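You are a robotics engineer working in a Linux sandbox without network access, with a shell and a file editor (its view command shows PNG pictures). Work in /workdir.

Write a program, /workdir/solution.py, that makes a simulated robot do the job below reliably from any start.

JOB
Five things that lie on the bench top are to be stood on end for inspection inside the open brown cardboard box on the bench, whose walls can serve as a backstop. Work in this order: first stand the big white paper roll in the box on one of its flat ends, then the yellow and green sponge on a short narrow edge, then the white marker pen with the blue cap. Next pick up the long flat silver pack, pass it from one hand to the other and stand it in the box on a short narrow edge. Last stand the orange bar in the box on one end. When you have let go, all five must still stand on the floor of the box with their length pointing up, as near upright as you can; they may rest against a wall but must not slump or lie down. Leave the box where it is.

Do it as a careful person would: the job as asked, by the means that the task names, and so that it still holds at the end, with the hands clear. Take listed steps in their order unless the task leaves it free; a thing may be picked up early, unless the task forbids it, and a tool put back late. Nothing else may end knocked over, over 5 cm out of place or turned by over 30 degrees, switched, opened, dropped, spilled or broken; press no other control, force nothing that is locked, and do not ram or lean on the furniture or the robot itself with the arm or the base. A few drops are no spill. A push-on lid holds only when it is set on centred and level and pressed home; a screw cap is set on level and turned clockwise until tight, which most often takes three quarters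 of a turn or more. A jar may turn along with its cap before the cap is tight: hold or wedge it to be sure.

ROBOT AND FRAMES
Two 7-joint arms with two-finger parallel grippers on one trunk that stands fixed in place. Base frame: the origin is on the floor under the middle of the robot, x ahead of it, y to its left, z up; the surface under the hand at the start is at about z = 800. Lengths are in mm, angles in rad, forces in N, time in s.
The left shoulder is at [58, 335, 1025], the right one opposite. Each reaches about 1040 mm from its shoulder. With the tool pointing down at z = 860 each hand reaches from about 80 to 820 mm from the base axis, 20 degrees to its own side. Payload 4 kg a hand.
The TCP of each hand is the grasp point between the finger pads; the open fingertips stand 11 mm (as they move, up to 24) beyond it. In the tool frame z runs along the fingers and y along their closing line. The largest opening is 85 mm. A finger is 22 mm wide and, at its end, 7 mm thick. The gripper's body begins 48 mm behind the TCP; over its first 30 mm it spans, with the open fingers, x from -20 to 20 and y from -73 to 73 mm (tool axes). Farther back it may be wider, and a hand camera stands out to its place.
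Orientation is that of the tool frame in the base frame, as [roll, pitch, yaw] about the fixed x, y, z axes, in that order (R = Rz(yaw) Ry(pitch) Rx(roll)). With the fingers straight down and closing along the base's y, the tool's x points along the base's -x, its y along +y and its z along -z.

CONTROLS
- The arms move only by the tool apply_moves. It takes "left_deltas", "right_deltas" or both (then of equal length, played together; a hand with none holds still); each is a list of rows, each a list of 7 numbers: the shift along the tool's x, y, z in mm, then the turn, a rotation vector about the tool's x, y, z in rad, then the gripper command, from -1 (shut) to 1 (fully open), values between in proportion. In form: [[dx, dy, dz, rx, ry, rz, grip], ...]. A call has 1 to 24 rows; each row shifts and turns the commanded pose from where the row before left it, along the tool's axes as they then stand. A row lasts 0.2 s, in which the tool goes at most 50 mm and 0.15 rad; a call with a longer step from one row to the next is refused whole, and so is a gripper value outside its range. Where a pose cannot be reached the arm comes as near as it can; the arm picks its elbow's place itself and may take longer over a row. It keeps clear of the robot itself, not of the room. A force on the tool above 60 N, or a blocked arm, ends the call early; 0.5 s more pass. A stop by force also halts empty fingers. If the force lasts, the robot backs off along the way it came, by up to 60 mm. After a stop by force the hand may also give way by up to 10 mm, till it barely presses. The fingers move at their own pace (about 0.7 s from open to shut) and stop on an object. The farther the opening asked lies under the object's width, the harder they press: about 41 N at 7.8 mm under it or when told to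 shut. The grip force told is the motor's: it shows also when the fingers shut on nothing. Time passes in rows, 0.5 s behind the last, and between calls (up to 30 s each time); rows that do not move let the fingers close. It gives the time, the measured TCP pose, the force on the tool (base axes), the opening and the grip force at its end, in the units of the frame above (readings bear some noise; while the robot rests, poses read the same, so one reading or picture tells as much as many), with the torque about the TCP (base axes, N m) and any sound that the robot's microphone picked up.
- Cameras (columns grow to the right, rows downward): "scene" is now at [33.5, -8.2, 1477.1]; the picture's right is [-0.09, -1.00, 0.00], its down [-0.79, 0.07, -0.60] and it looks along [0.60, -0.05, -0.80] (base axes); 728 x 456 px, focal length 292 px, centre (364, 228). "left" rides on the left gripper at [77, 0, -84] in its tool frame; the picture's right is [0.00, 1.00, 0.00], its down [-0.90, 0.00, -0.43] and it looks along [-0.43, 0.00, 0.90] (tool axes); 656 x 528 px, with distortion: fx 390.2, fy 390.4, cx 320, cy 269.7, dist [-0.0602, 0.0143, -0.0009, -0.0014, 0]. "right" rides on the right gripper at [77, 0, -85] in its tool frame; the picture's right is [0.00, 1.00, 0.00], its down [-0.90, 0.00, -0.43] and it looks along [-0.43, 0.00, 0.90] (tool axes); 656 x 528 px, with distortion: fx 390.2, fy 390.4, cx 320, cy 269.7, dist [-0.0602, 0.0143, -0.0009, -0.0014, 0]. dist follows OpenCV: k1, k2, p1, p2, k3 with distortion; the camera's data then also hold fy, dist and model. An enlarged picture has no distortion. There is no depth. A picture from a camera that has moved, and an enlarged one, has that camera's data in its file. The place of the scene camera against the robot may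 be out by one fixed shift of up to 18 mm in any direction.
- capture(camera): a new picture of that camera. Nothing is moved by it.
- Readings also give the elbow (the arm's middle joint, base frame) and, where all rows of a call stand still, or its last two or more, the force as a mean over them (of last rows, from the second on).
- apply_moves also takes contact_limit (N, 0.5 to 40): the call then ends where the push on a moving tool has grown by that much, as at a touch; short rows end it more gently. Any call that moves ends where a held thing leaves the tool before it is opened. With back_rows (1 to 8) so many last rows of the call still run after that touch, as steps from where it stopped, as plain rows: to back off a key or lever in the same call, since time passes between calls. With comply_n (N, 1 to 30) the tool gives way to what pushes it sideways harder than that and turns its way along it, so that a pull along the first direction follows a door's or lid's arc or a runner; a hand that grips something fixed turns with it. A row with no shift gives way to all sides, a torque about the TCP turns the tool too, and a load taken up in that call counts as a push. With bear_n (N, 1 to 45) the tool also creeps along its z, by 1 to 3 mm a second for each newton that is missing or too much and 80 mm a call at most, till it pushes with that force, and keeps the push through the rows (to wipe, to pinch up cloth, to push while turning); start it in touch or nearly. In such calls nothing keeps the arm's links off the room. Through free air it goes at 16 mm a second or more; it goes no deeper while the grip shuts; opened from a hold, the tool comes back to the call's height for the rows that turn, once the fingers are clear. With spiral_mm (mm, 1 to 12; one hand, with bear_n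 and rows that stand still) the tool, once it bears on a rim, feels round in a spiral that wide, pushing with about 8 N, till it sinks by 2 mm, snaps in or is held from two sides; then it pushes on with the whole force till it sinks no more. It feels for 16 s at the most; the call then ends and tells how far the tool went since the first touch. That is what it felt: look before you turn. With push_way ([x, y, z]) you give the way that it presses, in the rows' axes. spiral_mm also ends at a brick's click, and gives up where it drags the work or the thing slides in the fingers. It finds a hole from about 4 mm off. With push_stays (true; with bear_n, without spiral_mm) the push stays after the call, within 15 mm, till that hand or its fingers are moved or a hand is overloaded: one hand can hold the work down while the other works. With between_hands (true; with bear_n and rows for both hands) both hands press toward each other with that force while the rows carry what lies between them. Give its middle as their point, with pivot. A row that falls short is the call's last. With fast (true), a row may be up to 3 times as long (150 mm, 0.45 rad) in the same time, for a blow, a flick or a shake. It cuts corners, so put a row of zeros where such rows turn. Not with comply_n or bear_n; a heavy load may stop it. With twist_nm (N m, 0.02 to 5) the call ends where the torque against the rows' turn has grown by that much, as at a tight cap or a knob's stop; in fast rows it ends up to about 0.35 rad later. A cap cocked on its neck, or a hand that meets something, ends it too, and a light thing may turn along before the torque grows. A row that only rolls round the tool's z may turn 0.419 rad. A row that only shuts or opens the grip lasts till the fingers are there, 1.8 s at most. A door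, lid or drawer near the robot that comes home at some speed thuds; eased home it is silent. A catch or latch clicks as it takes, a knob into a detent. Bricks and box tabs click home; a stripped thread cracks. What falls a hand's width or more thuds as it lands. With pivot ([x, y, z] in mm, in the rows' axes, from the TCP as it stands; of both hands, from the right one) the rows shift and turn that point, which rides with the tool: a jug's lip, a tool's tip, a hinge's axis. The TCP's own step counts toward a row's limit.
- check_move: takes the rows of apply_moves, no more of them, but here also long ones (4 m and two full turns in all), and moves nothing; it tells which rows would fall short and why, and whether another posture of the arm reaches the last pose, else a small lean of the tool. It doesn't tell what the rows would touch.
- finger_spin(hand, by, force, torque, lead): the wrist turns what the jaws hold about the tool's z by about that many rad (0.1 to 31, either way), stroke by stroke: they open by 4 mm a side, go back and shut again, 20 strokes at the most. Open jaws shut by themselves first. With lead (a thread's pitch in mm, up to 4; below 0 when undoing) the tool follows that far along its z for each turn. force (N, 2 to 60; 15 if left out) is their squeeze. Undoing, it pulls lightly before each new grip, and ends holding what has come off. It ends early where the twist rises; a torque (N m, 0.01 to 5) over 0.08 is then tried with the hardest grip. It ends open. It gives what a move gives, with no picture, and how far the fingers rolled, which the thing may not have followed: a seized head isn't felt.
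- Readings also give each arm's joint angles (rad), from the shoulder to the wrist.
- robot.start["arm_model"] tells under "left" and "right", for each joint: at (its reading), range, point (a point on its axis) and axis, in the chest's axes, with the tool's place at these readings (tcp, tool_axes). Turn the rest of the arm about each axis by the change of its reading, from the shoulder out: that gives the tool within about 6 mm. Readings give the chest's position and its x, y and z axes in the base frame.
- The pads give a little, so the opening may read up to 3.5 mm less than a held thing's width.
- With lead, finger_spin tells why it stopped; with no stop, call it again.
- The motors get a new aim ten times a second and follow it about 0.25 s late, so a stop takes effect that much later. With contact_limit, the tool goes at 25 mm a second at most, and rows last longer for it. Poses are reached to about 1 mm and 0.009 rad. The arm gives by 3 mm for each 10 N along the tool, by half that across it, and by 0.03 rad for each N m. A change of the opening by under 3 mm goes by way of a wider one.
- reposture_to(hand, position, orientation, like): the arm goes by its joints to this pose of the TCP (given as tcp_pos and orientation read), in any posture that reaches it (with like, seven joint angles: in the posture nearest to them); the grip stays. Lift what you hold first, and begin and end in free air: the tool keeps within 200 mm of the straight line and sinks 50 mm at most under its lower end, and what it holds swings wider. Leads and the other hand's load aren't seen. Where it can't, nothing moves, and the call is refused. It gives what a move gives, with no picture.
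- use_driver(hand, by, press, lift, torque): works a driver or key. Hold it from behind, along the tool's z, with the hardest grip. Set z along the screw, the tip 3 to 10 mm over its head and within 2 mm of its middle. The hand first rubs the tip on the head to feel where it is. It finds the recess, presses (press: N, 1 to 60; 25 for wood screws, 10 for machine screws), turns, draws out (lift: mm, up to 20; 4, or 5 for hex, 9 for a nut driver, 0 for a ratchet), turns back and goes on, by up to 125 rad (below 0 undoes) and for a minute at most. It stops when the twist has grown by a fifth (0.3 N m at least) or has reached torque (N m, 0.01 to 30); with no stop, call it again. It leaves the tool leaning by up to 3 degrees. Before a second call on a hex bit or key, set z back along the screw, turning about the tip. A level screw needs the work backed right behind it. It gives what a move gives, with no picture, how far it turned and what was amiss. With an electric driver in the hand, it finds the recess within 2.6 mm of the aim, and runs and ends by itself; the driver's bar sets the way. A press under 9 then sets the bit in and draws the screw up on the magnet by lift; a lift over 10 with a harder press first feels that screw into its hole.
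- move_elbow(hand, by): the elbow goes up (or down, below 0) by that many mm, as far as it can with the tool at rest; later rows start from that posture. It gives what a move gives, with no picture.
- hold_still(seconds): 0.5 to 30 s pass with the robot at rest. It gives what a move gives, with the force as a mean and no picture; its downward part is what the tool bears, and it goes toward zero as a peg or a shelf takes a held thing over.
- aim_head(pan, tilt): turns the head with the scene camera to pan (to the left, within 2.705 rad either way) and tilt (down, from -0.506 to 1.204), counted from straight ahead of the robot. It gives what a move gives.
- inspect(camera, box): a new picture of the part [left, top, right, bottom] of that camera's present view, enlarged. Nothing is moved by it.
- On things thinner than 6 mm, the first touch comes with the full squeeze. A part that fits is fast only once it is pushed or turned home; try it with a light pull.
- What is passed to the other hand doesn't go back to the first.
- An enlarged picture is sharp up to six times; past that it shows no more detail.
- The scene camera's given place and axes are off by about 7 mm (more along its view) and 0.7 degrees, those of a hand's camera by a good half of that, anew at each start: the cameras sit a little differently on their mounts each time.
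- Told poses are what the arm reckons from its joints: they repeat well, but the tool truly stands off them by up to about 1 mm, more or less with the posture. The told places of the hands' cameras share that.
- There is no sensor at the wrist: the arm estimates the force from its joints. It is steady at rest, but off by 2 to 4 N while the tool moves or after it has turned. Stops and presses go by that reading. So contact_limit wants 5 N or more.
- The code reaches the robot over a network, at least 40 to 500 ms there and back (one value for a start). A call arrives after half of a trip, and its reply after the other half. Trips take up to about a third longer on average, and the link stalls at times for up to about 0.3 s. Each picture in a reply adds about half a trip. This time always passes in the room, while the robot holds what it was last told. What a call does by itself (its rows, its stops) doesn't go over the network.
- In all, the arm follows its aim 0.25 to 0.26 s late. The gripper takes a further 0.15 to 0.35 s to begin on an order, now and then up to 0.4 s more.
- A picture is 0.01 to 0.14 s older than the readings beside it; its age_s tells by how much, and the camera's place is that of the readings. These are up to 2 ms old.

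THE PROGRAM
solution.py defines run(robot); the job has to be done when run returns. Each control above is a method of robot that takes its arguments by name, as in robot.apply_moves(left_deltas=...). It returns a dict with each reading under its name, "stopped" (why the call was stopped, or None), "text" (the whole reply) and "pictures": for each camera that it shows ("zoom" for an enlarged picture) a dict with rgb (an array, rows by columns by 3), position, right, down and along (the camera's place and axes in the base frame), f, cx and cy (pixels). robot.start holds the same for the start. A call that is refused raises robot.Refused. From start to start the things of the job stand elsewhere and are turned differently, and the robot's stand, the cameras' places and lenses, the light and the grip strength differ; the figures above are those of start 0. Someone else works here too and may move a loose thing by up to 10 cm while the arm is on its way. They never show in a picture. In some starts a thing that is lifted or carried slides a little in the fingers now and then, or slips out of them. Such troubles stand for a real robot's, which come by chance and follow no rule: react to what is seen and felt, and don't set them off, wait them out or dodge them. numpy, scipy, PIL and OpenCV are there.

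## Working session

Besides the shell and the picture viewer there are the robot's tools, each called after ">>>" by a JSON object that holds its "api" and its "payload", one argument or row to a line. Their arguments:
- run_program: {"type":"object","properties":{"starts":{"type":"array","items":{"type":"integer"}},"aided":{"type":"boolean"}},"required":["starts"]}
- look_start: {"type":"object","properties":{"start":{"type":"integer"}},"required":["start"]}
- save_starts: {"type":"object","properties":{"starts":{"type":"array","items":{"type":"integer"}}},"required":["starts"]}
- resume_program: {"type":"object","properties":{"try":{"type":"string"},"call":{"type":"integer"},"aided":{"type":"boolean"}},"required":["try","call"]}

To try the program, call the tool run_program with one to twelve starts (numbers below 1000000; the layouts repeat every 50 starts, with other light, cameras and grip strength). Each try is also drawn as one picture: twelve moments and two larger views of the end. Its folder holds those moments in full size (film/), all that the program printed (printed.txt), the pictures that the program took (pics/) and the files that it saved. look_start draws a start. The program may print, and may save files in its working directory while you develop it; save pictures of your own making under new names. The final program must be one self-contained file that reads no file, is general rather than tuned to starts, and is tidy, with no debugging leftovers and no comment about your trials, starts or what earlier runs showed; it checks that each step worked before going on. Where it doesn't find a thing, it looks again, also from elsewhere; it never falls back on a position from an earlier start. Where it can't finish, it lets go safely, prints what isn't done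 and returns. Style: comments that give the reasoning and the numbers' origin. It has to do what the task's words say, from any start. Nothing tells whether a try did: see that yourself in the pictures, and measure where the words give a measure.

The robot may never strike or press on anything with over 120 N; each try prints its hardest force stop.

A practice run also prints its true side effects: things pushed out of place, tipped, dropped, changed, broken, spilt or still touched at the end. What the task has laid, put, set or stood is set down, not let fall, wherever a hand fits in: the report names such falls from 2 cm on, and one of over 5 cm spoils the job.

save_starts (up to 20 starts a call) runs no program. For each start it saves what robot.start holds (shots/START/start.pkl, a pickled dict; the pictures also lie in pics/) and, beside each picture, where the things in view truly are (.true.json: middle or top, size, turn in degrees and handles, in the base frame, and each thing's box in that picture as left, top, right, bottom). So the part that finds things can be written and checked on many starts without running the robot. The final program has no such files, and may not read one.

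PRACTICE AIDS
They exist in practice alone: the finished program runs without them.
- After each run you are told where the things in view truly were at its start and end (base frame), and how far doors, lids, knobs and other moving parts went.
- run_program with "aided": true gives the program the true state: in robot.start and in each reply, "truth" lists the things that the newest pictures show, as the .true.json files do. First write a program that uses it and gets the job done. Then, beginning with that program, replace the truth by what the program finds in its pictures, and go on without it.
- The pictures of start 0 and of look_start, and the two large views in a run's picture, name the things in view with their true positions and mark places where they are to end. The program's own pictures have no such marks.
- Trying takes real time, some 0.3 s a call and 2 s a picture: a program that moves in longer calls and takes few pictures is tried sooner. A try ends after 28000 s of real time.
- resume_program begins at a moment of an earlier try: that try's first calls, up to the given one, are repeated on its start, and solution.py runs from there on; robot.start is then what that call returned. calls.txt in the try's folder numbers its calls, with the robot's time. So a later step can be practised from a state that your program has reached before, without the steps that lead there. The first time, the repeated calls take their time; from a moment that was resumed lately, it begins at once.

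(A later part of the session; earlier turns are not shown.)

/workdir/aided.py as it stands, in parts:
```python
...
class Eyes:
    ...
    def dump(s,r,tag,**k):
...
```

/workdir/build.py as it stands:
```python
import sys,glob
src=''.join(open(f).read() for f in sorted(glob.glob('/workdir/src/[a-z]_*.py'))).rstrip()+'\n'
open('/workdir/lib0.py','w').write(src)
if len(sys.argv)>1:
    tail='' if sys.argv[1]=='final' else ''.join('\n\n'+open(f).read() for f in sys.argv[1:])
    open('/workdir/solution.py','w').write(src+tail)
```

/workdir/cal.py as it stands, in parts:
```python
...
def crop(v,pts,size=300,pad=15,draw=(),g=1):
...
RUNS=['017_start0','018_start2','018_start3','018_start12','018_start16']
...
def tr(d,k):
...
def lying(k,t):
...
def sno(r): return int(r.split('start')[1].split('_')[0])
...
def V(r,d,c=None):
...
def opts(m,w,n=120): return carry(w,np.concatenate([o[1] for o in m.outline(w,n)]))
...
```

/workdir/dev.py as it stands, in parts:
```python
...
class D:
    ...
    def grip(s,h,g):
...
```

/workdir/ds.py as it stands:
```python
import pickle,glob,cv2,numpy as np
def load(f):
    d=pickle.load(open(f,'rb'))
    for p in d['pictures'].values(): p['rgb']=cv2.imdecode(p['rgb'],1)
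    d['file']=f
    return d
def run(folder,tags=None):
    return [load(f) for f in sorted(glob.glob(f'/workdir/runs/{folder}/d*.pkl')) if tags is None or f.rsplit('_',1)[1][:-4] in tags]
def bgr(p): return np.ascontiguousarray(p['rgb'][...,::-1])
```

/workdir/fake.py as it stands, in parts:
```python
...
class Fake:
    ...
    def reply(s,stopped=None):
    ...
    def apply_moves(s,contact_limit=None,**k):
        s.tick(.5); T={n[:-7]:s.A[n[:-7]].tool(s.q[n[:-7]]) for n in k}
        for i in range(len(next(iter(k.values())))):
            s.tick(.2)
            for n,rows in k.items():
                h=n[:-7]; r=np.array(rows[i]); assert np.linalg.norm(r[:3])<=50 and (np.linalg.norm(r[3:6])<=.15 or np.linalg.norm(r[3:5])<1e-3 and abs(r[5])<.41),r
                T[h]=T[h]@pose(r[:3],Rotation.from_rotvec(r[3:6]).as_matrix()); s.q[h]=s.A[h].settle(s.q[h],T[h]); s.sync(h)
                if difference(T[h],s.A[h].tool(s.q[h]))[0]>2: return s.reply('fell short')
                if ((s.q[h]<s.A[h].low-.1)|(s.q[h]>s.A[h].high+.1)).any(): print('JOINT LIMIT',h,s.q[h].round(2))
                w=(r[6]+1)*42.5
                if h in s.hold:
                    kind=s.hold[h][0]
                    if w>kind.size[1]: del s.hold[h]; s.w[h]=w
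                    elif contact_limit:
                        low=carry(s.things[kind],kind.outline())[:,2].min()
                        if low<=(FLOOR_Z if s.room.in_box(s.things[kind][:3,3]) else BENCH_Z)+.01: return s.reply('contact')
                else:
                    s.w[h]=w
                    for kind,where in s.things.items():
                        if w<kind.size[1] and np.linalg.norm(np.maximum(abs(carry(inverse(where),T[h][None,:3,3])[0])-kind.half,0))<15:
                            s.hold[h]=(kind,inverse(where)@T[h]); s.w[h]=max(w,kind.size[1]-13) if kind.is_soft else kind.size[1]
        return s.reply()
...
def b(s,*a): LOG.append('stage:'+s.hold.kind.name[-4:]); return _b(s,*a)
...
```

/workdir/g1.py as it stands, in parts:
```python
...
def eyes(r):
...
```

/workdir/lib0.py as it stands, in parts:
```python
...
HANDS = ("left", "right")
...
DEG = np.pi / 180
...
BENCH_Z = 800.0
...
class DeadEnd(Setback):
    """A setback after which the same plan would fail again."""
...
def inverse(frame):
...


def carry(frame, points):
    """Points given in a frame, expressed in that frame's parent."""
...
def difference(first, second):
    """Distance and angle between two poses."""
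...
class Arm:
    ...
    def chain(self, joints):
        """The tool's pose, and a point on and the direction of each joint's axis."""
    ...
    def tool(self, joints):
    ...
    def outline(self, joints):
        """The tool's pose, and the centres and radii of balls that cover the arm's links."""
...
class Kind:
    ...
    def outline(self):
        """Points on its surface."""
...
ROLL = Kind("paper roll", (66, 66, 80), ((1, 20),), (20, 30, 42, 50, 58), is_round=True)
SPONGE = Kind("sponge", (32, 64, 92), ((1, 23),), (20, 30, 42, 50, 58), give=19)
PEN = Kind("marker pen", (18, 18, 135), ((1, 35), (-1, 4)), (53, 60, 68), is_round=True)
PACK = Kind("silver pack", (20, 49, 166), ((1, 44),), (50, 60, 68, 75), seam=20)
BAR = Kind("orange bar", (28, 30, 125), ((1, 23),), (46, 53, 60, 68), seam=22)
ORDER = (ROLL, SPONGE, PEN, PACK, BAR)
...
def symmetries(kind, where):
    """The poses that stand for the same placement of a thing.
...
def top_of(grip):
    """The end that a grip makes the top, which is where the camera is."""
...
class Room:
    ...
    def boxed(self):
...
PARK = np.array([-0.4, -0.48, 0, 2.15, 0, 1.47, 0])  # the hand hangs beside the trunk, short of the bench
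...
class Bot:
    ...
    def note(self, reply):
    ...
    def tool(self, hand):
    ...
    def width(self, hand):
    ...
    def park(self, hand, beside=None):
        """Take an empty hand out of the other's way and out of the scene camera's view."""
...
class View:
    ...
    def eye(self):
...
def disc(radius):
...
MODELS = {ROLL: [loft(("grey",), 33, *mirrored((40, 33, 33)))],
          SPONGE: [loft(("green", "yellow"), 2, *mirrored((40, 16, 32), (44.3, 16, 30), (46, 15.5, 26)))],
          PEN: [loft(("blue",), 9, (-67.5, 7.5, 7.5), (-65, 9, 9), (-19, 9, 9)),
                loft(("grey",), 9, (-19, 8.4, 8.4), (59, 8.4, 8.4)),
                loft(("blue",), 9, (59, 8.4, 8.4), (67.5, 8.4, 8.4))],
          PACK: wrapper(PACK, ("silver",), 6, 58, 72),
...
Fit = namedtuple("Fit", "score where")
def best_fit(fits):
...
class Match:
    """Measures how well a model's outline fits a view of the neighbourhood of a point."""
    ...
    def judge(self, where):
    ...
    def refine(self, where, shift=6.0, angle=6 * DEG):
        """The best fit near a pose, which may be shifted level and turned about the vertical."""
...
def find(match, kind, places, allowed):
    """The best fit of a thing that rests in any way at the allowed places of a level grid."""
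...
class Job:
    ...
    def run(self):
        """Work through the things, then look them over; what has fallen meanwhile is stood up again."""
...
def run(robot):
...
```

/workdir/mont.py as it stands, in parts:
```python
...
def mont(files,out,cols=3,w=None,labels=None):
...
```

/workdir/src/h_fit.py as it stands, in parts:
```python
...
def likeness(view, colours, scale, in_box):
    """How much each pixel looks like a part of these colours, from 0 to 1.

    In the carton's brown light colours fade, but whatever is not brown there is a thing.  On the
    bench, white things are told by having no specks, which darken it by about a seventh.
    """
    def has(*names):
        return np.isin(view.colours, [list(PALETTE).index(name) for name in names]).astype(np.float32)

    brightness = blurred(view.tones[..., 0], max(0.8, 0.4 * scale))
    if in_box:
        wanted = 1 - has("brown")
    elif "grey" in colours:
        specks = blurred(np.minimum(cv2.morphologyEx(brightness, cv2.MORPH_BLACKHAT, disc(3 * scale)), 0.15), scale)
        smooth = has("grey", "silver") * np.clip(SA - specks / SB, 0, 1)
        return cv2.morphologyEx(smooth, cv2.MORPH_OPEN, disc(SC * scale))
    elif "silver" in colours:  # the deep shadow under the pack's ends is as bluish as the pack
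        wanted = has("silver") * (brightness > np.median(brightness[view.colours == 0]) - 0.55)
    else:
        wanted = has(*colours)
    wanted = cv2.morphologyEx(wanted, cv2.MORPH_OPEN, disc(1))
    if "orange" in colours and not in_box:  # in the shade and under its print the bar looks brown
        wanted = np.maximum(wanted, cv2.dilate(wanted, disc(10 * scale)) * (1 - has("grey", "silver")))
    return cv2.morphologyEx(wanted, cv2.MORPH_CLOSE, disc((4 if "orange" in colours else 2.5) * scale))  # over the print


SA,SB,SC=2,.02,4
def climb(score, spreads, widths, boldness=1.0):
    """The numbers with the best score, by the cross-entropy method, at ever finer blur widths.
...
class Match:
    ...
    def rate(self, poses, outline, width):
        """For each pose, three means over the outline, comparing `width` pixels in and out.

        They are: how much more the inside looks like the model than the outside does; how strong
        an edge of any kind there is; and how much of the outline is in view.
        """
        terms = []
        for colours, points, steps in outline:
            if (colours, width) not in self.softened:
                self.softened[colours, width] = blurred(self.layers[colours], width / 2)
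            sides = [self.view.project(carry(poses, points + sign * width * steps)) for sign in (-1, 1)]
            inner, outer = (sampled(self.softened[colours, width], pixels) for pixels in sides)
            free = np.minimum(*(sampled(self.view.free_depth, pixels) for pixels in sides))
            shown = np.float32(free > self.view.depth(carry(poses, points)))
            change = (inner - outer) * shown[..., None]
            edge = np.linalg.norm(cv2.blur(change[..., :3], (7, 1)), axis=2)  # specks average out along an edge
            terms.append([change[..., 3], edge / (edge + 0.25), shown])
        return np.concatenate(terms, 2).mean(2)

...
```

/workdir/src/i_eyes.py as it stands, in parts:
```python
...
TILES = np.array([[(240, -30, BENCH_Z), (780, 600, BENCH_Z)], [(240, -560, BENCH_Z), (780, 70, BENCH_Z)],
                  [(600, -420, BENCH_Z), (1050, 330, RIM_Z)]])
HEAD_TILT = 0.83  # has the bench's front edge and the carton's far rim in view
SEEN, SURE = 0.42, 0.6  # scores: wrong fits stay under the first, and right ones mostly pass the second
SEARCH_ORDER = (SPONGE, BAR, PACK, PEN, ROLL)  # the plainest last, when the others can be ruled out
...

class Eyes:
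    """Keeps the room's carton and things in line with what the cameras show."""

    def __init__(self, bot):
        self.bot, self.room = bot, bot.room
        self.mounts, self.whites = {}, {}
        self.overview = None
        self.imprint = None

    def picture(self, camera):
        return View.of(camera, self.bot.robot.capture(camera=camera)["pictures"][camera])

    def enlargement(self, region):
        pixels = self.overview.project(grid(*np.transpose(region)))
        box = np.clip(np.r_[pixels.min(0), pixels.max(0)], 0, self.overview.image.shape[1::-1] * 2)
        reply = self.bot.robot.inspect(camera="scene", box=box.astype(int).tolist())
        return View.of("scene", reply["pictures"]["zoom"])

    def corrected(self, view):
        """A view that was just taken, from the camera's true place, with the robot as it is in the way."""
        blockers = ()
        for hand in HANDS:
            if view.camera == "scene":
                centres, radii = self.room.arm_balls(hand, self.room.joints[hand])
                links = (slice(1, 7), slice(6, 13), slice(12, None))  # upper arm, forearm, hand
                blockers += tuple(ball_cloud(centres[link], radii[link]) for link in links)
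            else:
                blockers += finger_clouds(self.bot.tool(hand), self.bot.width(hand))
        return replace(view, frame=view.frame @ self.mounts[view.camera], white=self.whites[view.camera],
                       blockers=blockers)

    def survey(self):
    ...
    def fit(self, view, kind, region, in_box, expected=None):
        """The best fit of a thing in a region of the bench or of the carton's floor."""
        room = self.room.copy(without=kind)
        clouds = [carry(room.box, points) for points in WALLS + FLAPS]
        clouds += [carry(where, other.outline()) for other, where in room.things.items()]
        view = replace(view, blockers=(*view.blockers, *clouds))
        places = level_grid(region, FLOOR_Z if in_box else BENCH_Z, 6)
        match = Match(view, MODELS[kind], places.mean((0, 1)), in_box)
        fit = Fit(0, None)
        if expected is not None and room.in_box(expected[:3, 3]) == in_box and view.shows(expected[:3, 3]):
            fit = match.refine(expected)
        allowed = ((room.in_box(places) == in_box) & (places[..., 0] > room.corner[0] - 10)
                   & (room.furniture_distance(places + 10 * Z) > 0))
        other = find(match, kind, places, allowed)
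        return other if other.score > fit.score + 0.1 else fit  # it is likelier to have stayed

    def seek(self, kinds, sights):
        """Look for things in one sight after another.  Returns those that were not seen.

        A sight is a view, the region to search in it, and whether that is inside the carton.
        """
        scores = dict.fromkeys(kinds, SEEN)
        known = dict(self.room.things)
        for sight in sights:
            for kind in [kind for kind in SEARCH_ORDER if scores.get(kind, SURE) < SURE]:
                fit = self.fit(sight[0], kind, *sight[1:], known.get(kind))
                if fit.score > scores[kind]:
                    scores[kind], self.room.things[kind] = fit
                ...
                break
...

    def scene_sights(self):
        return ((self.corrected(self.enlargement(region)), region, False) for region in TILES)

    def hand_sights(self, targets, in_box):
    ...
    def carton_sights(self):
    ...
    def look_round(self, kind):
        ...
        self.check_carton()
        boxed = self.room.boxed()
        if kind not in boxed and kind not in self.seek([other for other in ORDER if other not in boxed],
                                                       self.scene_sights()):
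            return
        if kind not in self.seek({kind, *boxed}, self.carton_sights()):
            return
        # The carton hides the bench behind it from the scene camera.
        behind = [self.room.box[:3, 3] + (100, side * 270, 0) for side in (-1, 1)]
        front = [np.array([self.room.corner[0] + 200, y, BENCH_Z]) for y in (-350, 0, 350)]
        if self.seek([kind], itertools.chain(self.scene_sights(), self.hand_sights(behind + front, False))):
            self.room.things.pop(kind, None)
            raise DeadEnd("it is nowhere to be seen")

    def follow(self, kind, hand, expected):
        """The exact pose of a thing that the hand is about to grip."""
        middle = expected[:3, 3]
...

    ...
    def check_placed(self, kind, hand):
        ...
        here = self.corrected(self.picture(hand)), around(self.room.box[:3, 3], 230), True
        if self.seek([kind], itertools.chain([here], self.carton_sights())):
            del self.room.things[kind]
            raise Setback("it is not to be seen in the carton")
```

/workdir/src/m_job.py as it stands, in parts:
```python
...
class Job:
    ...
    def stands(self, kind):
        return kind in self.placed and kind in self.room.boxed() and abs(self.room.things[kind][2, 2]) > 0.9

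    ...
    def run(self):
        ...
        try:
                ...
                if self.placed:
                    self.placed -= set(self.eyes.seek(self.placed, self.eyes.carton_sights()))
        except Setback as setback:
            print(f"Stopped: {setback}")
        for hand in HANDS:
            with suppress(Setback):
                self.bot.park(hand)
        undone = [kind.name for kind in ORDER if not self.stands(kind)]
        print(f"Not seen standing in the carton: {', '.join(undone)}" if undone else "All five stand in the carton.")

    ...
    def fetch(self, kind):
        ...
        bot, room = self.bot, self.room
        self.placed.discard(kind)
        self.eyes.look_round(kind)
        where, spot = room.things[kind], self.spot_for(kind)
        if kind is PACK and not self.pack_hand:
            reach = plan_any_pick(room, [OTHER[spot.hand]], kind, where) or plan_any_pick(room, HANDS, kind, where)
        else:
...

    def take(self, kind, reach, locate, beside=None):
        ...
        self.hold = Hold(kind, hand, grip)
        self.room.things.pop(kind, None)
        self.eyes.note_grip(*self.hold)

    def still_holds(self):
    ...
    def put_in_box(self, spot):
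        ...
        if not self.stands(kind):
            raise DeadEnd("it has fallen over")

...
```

View /workdir/v/a.png

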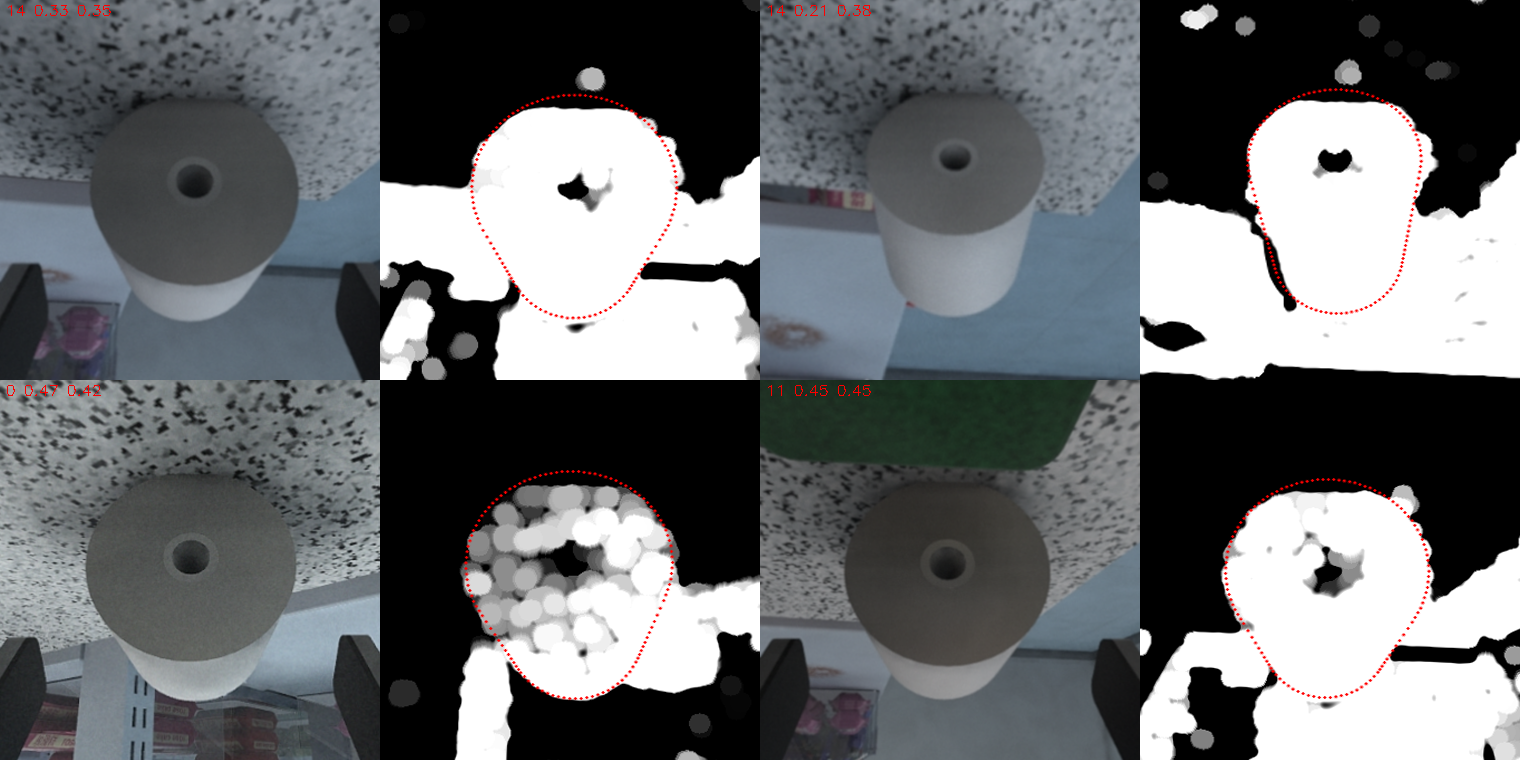

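```bash
cd /workdir && python3 - <<'EOF'
def sub(f,a,b):
    s=open(f).read(); assert s.count(a)==1,(f,a,s.count(a)); open(f,'w').write(s.replace(a,b))
h='src/h_fit.py'
sub(h,'SA,SB,SC=2,.02,4\n','')
sub(h,'np.clip(SA - specks / SB, 0, 1)','np.clip(1.6 - specks / 0.03, 0, 1)')
sub(h,'disc(SC * scale)','disc(4 * scale)')
sub(h,'''            terms.append([change[..., 3], edge / (edge + 0.25), shown])''','''            edge = edge / (edge + 0.25)
            alike = change[..., 3]
            if "grey" in colours:  # floor and shelves are as plain as white things: only an edge parts them
                alike = alike + np.minimum(inner[..., 3], outer[..., 3]) * np.minimum(1.5 * edge, 1)
            terms.append([alike, edge, shown])''')
EOF
python3 build.py; rm -f v/p?.png; (python3 g1.py follow 0 > o0.txt 2>&1 & python3 g1.py follow 1 > o1.txt 2>&1; wait; cat o0.txt o1.txt | python3 -c "
import sys,re,collections
R=collections.defaultdict(list)
for l in sys.stdin:
    for k,d,a,s in re.findall(r'\|(\w\w) (\d+) (\d+) ([\d.]+)',l): R[k].append((int(d),int(a),float(s)))
for k,a in R.items(): print(k,'d',sorted(x[0] for x in a)[-5:],'a',sorted(x[1] for x in a)[-5:],'s',sorted(x[2] for x in a)[:5])
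"); (python3 g1.py survey 0 > o0.txt 2>&1 & python3 g1.py survey 1 > o1.txt 2>&1; wait; cat o0.txt o1.txt | cut -d'|' -f2-)
```

```text
ro d [3, 3, 4, 4, 4] a [2, 2, 2, 2, 3] s [0.68, 0.75, 0.75, 0.77, 0.78]
sp d [2, 2, 2, 2, 2] a [1, 1, 1, 1, 1] s [0.91, 0.92, 0.92, 0.93, 0.93]
pe d [3, 3, 3, 3, 9] a [1, 1, 1, 1, 180] s [0.45, 0.58, 0.59, 0.61, 0.61]
pa d [2, 2, 2, 2, 3] a [0, 0, 0, 1, 1] s [0.83, 0.84, 0.85, 0.86, 0.87]
ba d [2, 2, 2, 3, 3] a [0, 0, 0, 0, 0] s [0.87, 0.87, 0.88, 0.88, 0.88]
 1 0 0.94/0.33 | 3 0 0.87/0.00 | 2 0 0.88/0.44 | 1 1 0.86/0.00 | 2 1 0.89/0.50 20s
 1 0 0.91/0.36 | 2 0 0.85/0.00 | 1 0 0.89/0.42 | 2 1 0.76/0.17 | 2 1 0.96/0.39 26s
 2 1 0.94/0.30 | 1 0 0.87/0.00 | 1 0 0.89/0.42 | 1 1 0.84/0.15 | 2 0 0.94/0.56 20s
 1 1 0.95/0.59 | 1 0 0.86/0.00 | 1 0 0.88/0.50 | 2 0 0.80/0.00 | 2 0 0.90/0.41 25s
 1 0 0.94/0.52 | 3 0 0.80/0.00 | 2 0 0.87/0.43 | 1 0 0.78/0.00 | 2 0 0.91/0.44 24s
 1 0 0.93/0.34 | 2 0 0.87/0.00 | 2 0 0.89/0.46 | 3 0 0.85/0.00 | 1 1 0.88/0.43 24s
 1 0 0.93/0.32 | 1 0 0.87/0.00 | 0 0 0.88/0.41 | 1 0 0.80/0.00 | 1 0 0.78/0.47 20s
 2 0 0.93/0.35 | 3 0 0.86/0.00 | 1 0 0.87/0.48 | 1 1 0.80/0.00 | 2 1 0.93/0.51 19s
 1 1 0.94/0.52 | 1 0 0.87/0.00 | 1 0 0.87/0.42 | 1 0 0.81/0.14 | 1 0 0.91/0.42 17s
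 1 0 0.96/0.35 | 0 0 0.88/0.00 | 0 0 0.90/0.42 | 2 1 0.76/0.12 | 2 1 0.84/0.49 25s
 2 0 0.94/0.35 | 1 0 0.87/0.00 | 1 0 0.89/0.48 | 1 1 0.76/0.15 | 0 0 0.81/0.51 25s
 1 0 0.95/0.35 | 2 0 0.85/0.00 | 1 0 0.90/0.41 | 1 0 0.76/0.00 | 1 1 0.81/0.48 23s
 1 0 0.95/0.35 | 2 0 0.86/0.00 | 1 0 0.89/0.41 | 1 0 0.84/0.00 | 1 0 0.91/0.44 22s
 1 0 0.91/0.39 | 3 0 0.85/0.00 | 1 0 0.88/0.40 | 1 1 0.84/0.00 | 3 2 0.93/0.42 23s
 1 0 0.94/0.43 | 4 0 0.85/0.00 | 2 0 0.89/0.43 | 1 0 0.75/0.00 | 4 3 0.82/0.46 25s
 1 1 0.94/0.49 | 2 0 0.88/0.00 | 2 0 0.89/0.42 | 0 0 0.78/0.21 | 2 1 0.88/0.45 20s
 2 0 0.96/0.50 | 2 0 0.87/0.00 | 1 0 0.89/0.51 | 1 0 0.82/0.20 | 2 1 0.91/0.51 21s
```

```bash
cd /workdir && cat > g2.py <<'EOF'
from cal import *
import mont
R=[]
for r in RUNS:
    for d in ds.run(r,('follow',)):
        if d['kind']!=PEN.name or not tr(d,PEN): continue
        w=lying(PEN,tr(d,PEN)); v=V(r,d); m=Match(v,MODELS[PEN],w[:3,3]); P=carry(w,PEN.outline()*1.1); f=m.refine(w)
        R.append((f.score,crop(v,P,380),crop(replace(v,image=255*np.dstack([m.layers[('grey',)][...,3]]*2+[m.layers[('blue',)][...,3]])),P,380,draw=[(opts(m,f.where),(0,0,255))]),f'{sno(r)} {m.judge(w).score:.2f} {f.score:.2f} z{w[2,3]:.0f} {tr(d,PEN).get("tilt")}'))
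R.sort(key=lambda e:e[0]); print([round(float(e[0]),2) for e in R])
mont.mont([i for e in R[:4] for i in e[1:3]],'v/a.png',4,None,[l for e in R[:4] for l in (e[3],'')])
EOF
python3 g2.py
```

```text
[0.58, 0.6, 0.61, 0.62, 0.64, 0.67, 0.68, 0.68, 0.68, 0.7, 0.7, 0.7, 0.7, 0.71, 0.71, 0.71, 0.71, 0.72, 0.72, 0.72, 0.72, 0.72, 0.73, 0.73, 0.73, 0.73, 0.73, 0.73, 0.74, 0.74, 0.74, 0.74, 0.74, 0.74, 0.74, 0.74, 0.75, 0.75, 0.75, 0.75, 0.76, 0.76, 0.77, 0.82]
```

View /workdir/v/a.png

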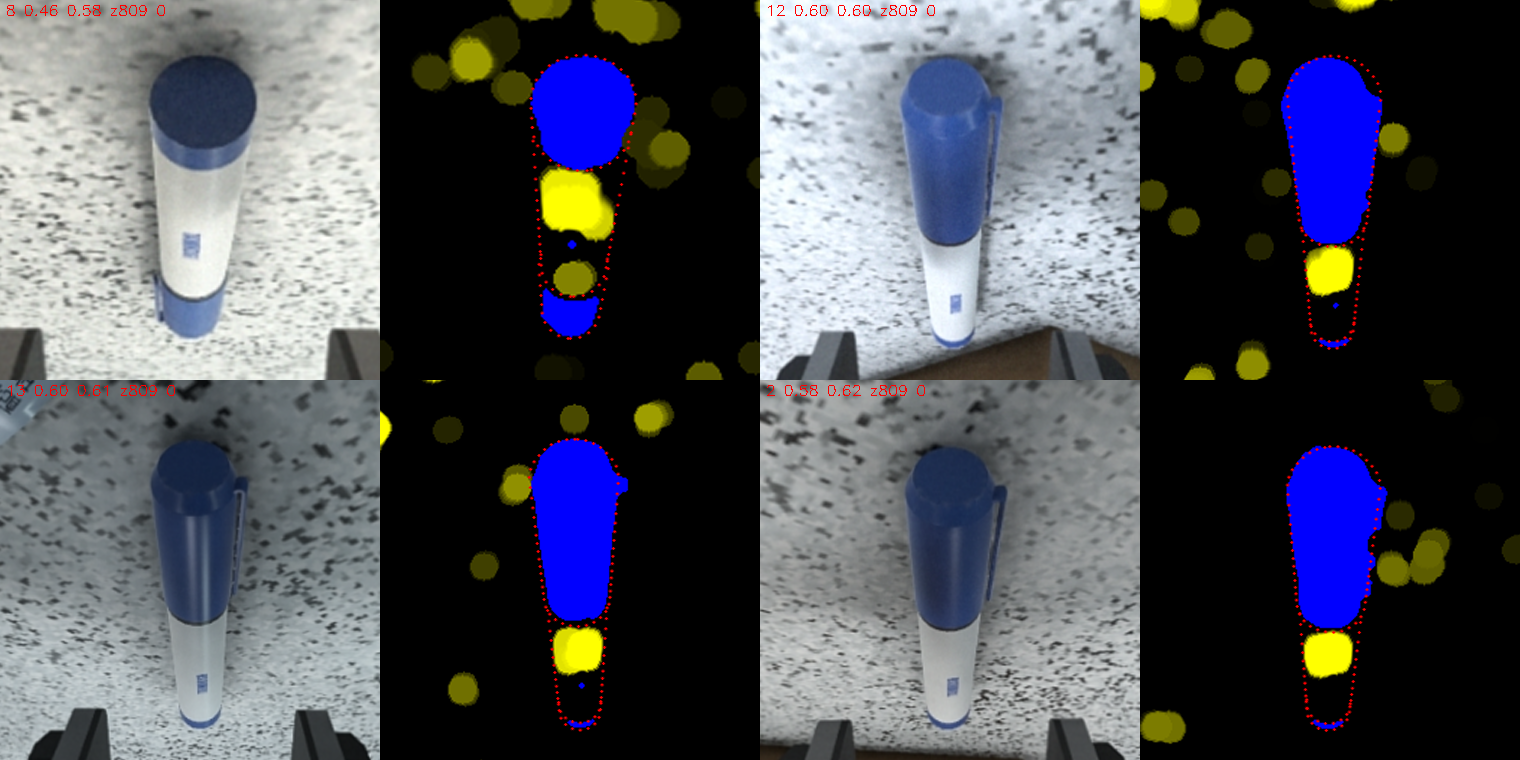

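```bash
cd /workdir && sed -i 's/cv2.MORPH_OPEN, disc(4 \* scale))/cv2.MORPH_OPEN, disc(2 * scale))/' src/h_fit.py && python3 build.py; rm -f v/p?.png; (python3 g1.py follow 0 > o0.txt 2>&1 & python3 g1.py follow 1 > o1.txt 2>&1; wait; cat > g4.py <<'EOF'
import sys,re,collections
R=collections.defaultdict(list)
for l in sys.stdin:
    for k,d,a,s in re.findall(r'\|(\w\w) (\d+) (\d+) ([\d.]+)',l): R[k].append((int(d),int(a),float(s)))
    if '*' in l: print(l[:3],re.findall(r'\|[^|]*\*',l))
for k,a in R.items(): print(k,'d',sorted(x[0] for x in a)[-5:],'a',sorted(x[1] for x in a)[-5:],'s',sorted(x[2] for x in a)[:5])
EOF
cat o0.txt o1.txt | python3 g4.py)
```

```text
 7  ['|ro 4 1 0.78*']
 9  ['|pe 9 1 0.83*']
11  ['|pe 3 180 0.49*']
ro d [4, 4, 4, 4, 4] a [2, 2, 2, 3, 3] s [0.73, 0.73, 0.74, 0.75, 0.75]
sp d [2, 2, 2, 2, 2] a [1, 1, 1, 1, 1] s [0.91, 0.92, 0.92, 0.93, 0.93]
pe d [3, 3, 3, 3, 9] a [1, 1, 1, 1, 180] s [0.49, 0.67, 0.7, 0.7, 0.72]
pa d [2, 2, 2, 2, 3] a [0, 0, 0, 1, 1] s [0.83, 0.84, 0.85, 0.86, 0.87]
ba d [2, 2, 2, 3, 3] a [0, 0, 0, 0, 0] s [0.87, 0.87, 0.88, 0.88, 0.88]
```

```bash
cd /workdir && python3 - <<'EOF'
def sub(f,a,b):
    s=open(f).read(); assert s.count(a)==1,(f,a,s.count(a)); open(f,'w').write(s.replace(a,b))
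i='src/i_eyes.py'
sub(i,'SEEN, SURE = 0.42, 0.6  # scores: wrong fits stay under the first, and right ones mostly pass the second','SEEN, SURE = 0.55, 0.7  # scores: wrong fits seldom pass the first and right ones seldom miss the second')
sub(i,'''        self.imprint = None

''','''        self.imprint = None
        self.missing = set()  # the things that were not seen when last looked for

''')
sub(i,'''            fit = match.refine(expected)
''','''            score, where = match.refine(expected)
            fit = Fit(score + 0.1, where)  # it is likelier to have stayed than to have moved
''')
sub(i,'''        other = find(match, kind, places, allowed)
        return other if other.score > fit.score + 0.1 else fit  # it is likelier to have stayed
''','''        return best_fit([fit, find(match, kind, places, allowed)])
''')
s=open(i).read(); a=s.index('    def seek('); b=s.index('    def scene_sights')
s=s[:a]+'''    def seek(self, kinds, sights, enough=SEEN):
        """Look for things in one sight after another, until each has a good enough fit.

        A sight is a view, the region to search in it, and whether that is inside the carton.
        """
        scores = dict.fromkeys(kinds, SEEN)
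        known = dict(self.room.things)
        self.missing |= set(kinds)
        for view, *region in sights:
            for kind in [kind for kind in SEARCH_ORDER if kind in kinds and kind in self.missing]:
                fit = self.fit(view, kind, *region, known.get(kind))
                if fit.score > scores[kind]:
                    scores[kind], self.room.things[kind] = fit
                if fit.score > enough:
                    self.missing.remove(kind)
            if self.missing.isdisjoint(kinds):
                return

'''+s[b:]
a=s.index('        boxed = self.room.boxed()'); b=s.index('    def follow(')
s=s[:a]+'''        boxed = self.room.boxed()
        # The carton hides the bench behind it from the scene camera, and most of its own floor.
        behind = [self.room.box[:3, 3] + (100, side * 270, 0) for side in (-1, 1)]
        front = [np.array([self.room.corner[0] + 200, y, BENCH_Z]) for y in (-350, 0, 350)]
        searches = [([other for other in ORDER if other not in boxed], self.scene_sights(), SURE),
                    ({kind, *boxed}, self.carton_sights(), SEEN),
                    ([kind], itertools.chain(self.scene_sights(), self.hand_sights(behind + front, False)), SURE),
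                    ([kind], self.scene_sights(), SEEN)]
        for search in searches[kind in boxed:]:
            self.seek(*search)
            if kind not in self.missing:
                return
        raise DeadEnd("it is nowhere to be seen")

'''+s[b:]
a=s.index('        if self.seek([kind], itertools.chain([here]')
s=s[:a]+'''        self.seek([kind], itertools.chain([here], self.carton_sights()))
'''
s=s.replace('''        return ((self.corrected(self.enlargement(region)), region, False) for region in TILES)
''','''        for hand in HANDS:
            self.bot.park(hand)
        for region in TILES:
            yield self.corrected(self.enlargement(region)), region, False
''')
open(i,'w').write(s)
m='src/m_job.py'
sub(m,'''        return kind in self.placed and kind in self.room.boxed() and abs(self.room.things[kind][2, 2]) > 0.9''','''        return (kind in self.placed - self.eyes.missing and kind in self.room.boxed()
                and abs(self.room.things[kind][2, 2]) > 0.9)''')
sub(m,'self.placed -= set(self.eyes.seek(self.placed, self.eyes.carton_sights()))','self.eyes.seek(self.placed, self.eyes.carton_sights())')
sub(m,'''        self.placed.discard(kind)
        self.eyes.look_round(kind)
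''','''        self.eyes.look_round(kind)
        if self.stands(kind):
            return
''')
sub(m,'''        self.room.things.pop(kind, None)
''','''        self.room.things.pop(kind, None)
        self.placed.discard(kind)
''')
sub(m,'raise DeadEnd("it has fallen over")','raise DeadEnd("it is not seen to stand")')
EOF
cat > spy.py <<'EOF'
# ---- development only: logs pictures, and errors against the truth when that is there ----
import pickle as _pk, time as _time, sys as _sys
_NAMES={ROLL:'till roll',SPONGE:'sponge',PEN:'marker pen',PACK:'dried fish pack',BAR:'crisp bar'}
_log=open('log.txt','a',buffering=1)
_S=dict(n=0,job=None,truth={})
def log(*a): print(f"{_S['job'].bot.reading['time_s']:5.0f}",*a,file=_log)
np.set_printoptions(precision=1,suppress=True,linewidth=200)
class _Robot:
    def __init__(s,r): s._r=r
    def __getattr__(s,n):
        f=getattr(s._r,n)
        if n not in('capture','inspect'): return f
        def g(**k):
            r=f(**k); j=_S['job']; b=j.bot; _S['n']+=1; fr=_sys._getframe(1); names=[]
            while fr: names.append(fr.f_code.co_name); fr=fr.f_back
            tag=next((t for t in('survey','follow','note_grip','present_grip','check_carton','hand_sights','scene_sights','check_placed') if t in names),'x').replace('_','')
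            P={c:{kk:(cv2.imencode('.png',v)[1] if kk=='rgb' else v) for kk,v in p.items()} for c,p in r['pictures'].items()}
            _S['truth']={t['name']:t for t in r.get('truth',[])}
            _pk.dump(dict(tag=tag,pictures=P,truth=r.get('truth',[]),tools={h:b.tool(h) for h in HANDS},joints=dict(j.room.joints),widths={h:b.width(h) for h in HANDS},time=b.reading['time_s'],box=j.room.box,corner=j.room.corner,things={kk.name:v for kk,v in j.room.things.items()},hold=j.hold and (j.hold.kind.name,*j.hold[1:]),mounts=j.eyes.mounts,whites=j.eyes.whites),open(f"d{_S['n']:03d}_{tag}.pkl",'wb'))
            return r
        return g
def _wrap(o,name,after):
    f=o[name] if isinstance(o,dict) else getattr(o,name)
    def g(*a,**k):
        r=f(*a,**k); after(r,*a,**k); return r
    o.__setitem__(name,g) if isinstance(o,dict) else setattr(o,name,g)
def _off(k,w):
    t=_S['truth'].get(_NAMES[k])
    if not t or w is None: return ''
    return f"true off {carry(inverse(w),np.array([t['centre']],float))[0]} tilt {t.get('tilt')} exp {np.arcsin(min(1,abs(w[2,2])))/DEG:.1f}"
_wrap(Eyes,'fit',lambda r,s,v,k,*a: r.score>.45 and log(f'  fit #{_S["n"]}',v.camera,k.name,f'{r.score:.2f}',r.where[:3,3],_off(k,r.where)))
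def _pg(r,s,hand,grip):
    k=_S['job'].hold.kind; e=inverse(grip)@r[0]; w=s.bot.tool(hand)@inverse(r[0]); m=grip@inverse(r[0])
    log(f'  track #{_S["n"]}',k.name,f'agree {r[1]:.2f} slid {m[:3,3]} {np.arcsin(m[0,2])/DEG:.1f} z {w[2,3]:.0f} w {s.bot.width(hand)}',_off(k,w))
_wrap(Eyes,'present_grip',_pg)
_wrap(Eyes,'note_grip',lambda r,s,k,h,g: log(f'  grip #{_S["n"]}',k.name,h,len(s.imprint.points),s.bot.width(h),_off(k,s.bot.tool(h)@inverse(g))))
_wrap(Eyes,'check_carton',lambda r,s,**k: log('  carton',r,s.room.box[:2,3],f'{np.degrees(np.arctan2(s.room.box[1,0],s.room.box[0,0])):.1f}',_S['truth'].get('stock carton',{}).get('centre','')))
_wrap(Bot,'touch_down',lambda r,s,h,g: log('  touch',round(s.tool(h)[2,3]-g[2,3],1),s.reading[h+'_force']))
_wrap(globals(),'plan_layout',lambda r,*a: log('layout',' '.join(f"{sp.hand[0]}{np.arccos(abs(sp.grip[2,2]))/DEG:.0f}t{top_of(sp.grip):.0f}({sp.stand[0,3]:.0f},{sp.stand[1,3]:.0f}"+(f" s{(np.degrees(np.arctan2(sp.stand[1,1],sp.stand[0,1]))+45.5)%90-45.5:.0f})" if k.seam else ")") for k,sp in r.items())))
for _n in ('fetch','pass_over','put_in_box','put_on_bench','give_up'):
    def _mk(n,f):
        def g(s,*a):
            log(n,(s.hold.kind if s.hold else a[0]).name)
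            try: return f(s,*a)
            except Setback as e: log('SETBACK',e); raise
        return g
    setattr(Job,_n,_mk(_n,getattr(Job,_n)))
def run(robot):
    j=_S['job']=Job(_Robot(robot)); j.run(); log('end')
EOF
python3 - <<'EOF'
s=open('/workdir/fake.py').read()
a=s.index('class Eyes:'); b=s.index('_b=lib0')
s=s[:a]+'''class Eyes:
    def __init__(s,bot): s.bot=bot; s.room=bot.room; s.f=bot.robot; s.missing=set()
    def survey(s):
        s.room.box=s.f.room.box; s.room.corner=s.f.room.corner
        for h in HANDS: s.f.q[h]=PARK+np.eye(7)[6]*-2
        s.bot.note(s.f.reply())
    def look_round(s,kind):
        for h in HANDS: s.bot.park(h)
        s.room.things.update(s.f.things)
    def follow(s,kind,hand,where): return min(symmetries(kind,s.f.things[kind]),key=lambda v:difference(v,where)[1])
    def note_grip(s,*a): pass
    def present_grip(s,hand,grip): return grip,1
    def check_carton(s,**k): return False
    def check_placed(s,kind,hand): s.room.things[kind]=s.f.things[kind]
    hand_sights=lib0.Eyes.hand_sights; carton_sights=lib0.Eyes.carton_sights
    def picture(s,h): pass
    def corrected(s,v): pass
    def seek(s,kinds,sights): LOG.append(f'looks{len(list(sights))}')
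lib0.Eyes=Eyes
_pl=lib0.plan_layout; LOG=[]
def pl(o,*a,**k):
    r=_pl(o,*a,**k); LOG.append('L'+'/'.join(f'{np.arccos(abs(sp.grip[2,2]))/DEG:.0f}' for sp in list(r.values())[-3:])); return r
lib0.plan_layout=pl
'''+s[b:]
s=s.replace("s.w[h]=max(w,kind.size[1]-13) if kind.is_soft else kind.size[1]","s.w[h]=kind.held_width").replace("if w>kind.size[1]: del","if w>kind.held_width+1: del")
open('/workdir/fake.py','w').write(s)
EOF
python3 build.py spy.py && (python3 fake.py $(seq 0 2 22) > o0.txt 2>&1 & python3 fake.py $(seq 1 2 23) > o1.txt 2>&1; wait; cat o0.txt o1.txt)
```

```text
0 OK sim 296s carry 124s cpu 18s calls 149 L68/68/68 stage:onge looks5 | All five stand in the carton. x1
2 OK sim 251s carry 101s cpu 10s calls 126 L53/68/60 looks5 | All five stand in the carton. x1
4 OK sim 247s carry 125s cpu 19s calls 128 L60/68/68 stage:roll looks5 | All five stand in the carton. x1
6 OK sim 221s carry 105s cpu 13s calls 116 L60/68/60 looks5 | All five stand in the carton. x1
8 OK sim 250s carry 119s cpu 16s calls 131 L60/75/60 stage:roll looks5 | All five stand in the carton. x1
10 OK sim 229s carry 102s cpu 10s calls 118 L60/60/60 looks5 | All five stand in the carton. x1
12 OK sim 269s carry 122s cpu 14s calls 141 L60/68/60 stage:roll looks5 | All five stand in the carton. x1
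14 OK sim 265s carry 113s cpu 22s calls 137 L60/68/68 stage:onge looks5 | All five stand in the carton. x1
16 OK sim 294s carry 128s cpu 10s calls 148 L60/68/60 stage:onge looks5 | All five stand in the carton. x1
18 OK sim 232s carry 101s cpu 12s calls 121 L60/68/60 looks5 | All five stand in the carton. x1
20 OK sim 275s carry 122s cpu 18s calls 144 L60/68/68 stage:onge looks5 | All five stand in the carton. x1
22 OK sim 253s carry 118s cpu 10s calls 132 L60/68/60 stage:onge looks5 | All five stand in the carton. x1
1 OK sim 217s carry 101s cpu 12s calls 117 L60/68/60 looks5 | All five stand in the carton. x1
3 OK sim 253s carry 106s cpu 7s calls 127 L60/68/60 looks5 | All five stand in the carton. x1
5 OK sim 220s carry 93s cpu 12s calls 118 L60/68/68 looks5 | All five stand in the carton. x1
7 OK sim 295s carry 135s cpu 18s calls 152 L60/75/60 stage:roll stage: pen looks5 | All five stand in the carton. x1
9 OK sim 289s carry 132s cpu 11s calls 148 L60/68/60 stage: pen looks5 | All five stand in the carton. x1
11 OK sim 254s carry 119s cpu 12s calls 134 L60/68/60 stage: pen looks5 | All five stand in the carton. x1
13 OK sim 225s carry 102s cpu 10s calls 118 L68/75/60 L68/75/60 looks5 | marker pen: its spot in the carton is out of reach x1 | All five stand in the carton. x1
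15 OK sim 219s carry 103s cpu 11s calls 116 L60/68/60 looks5 | All five stand in the carton. x1
17 OK sim 254s carry 118s cpu 16s calls 134 L68/68/60 stage:onge looks5 | All five stand in the carton. x1
19 OK sim 234s carry 92s cpu 16s calls 123 L60/68/68 looks5 | All five stand in the carton. x1
21 OK sim 244s carry 114s cpu 15s calls 126 L60/60/60 looks5 | All five stand in the carton. x1
23 OK sim 247s carry 100s cpu 14s calls 128 L60/68/60 looks5 | All five stand in the carton. x1
```

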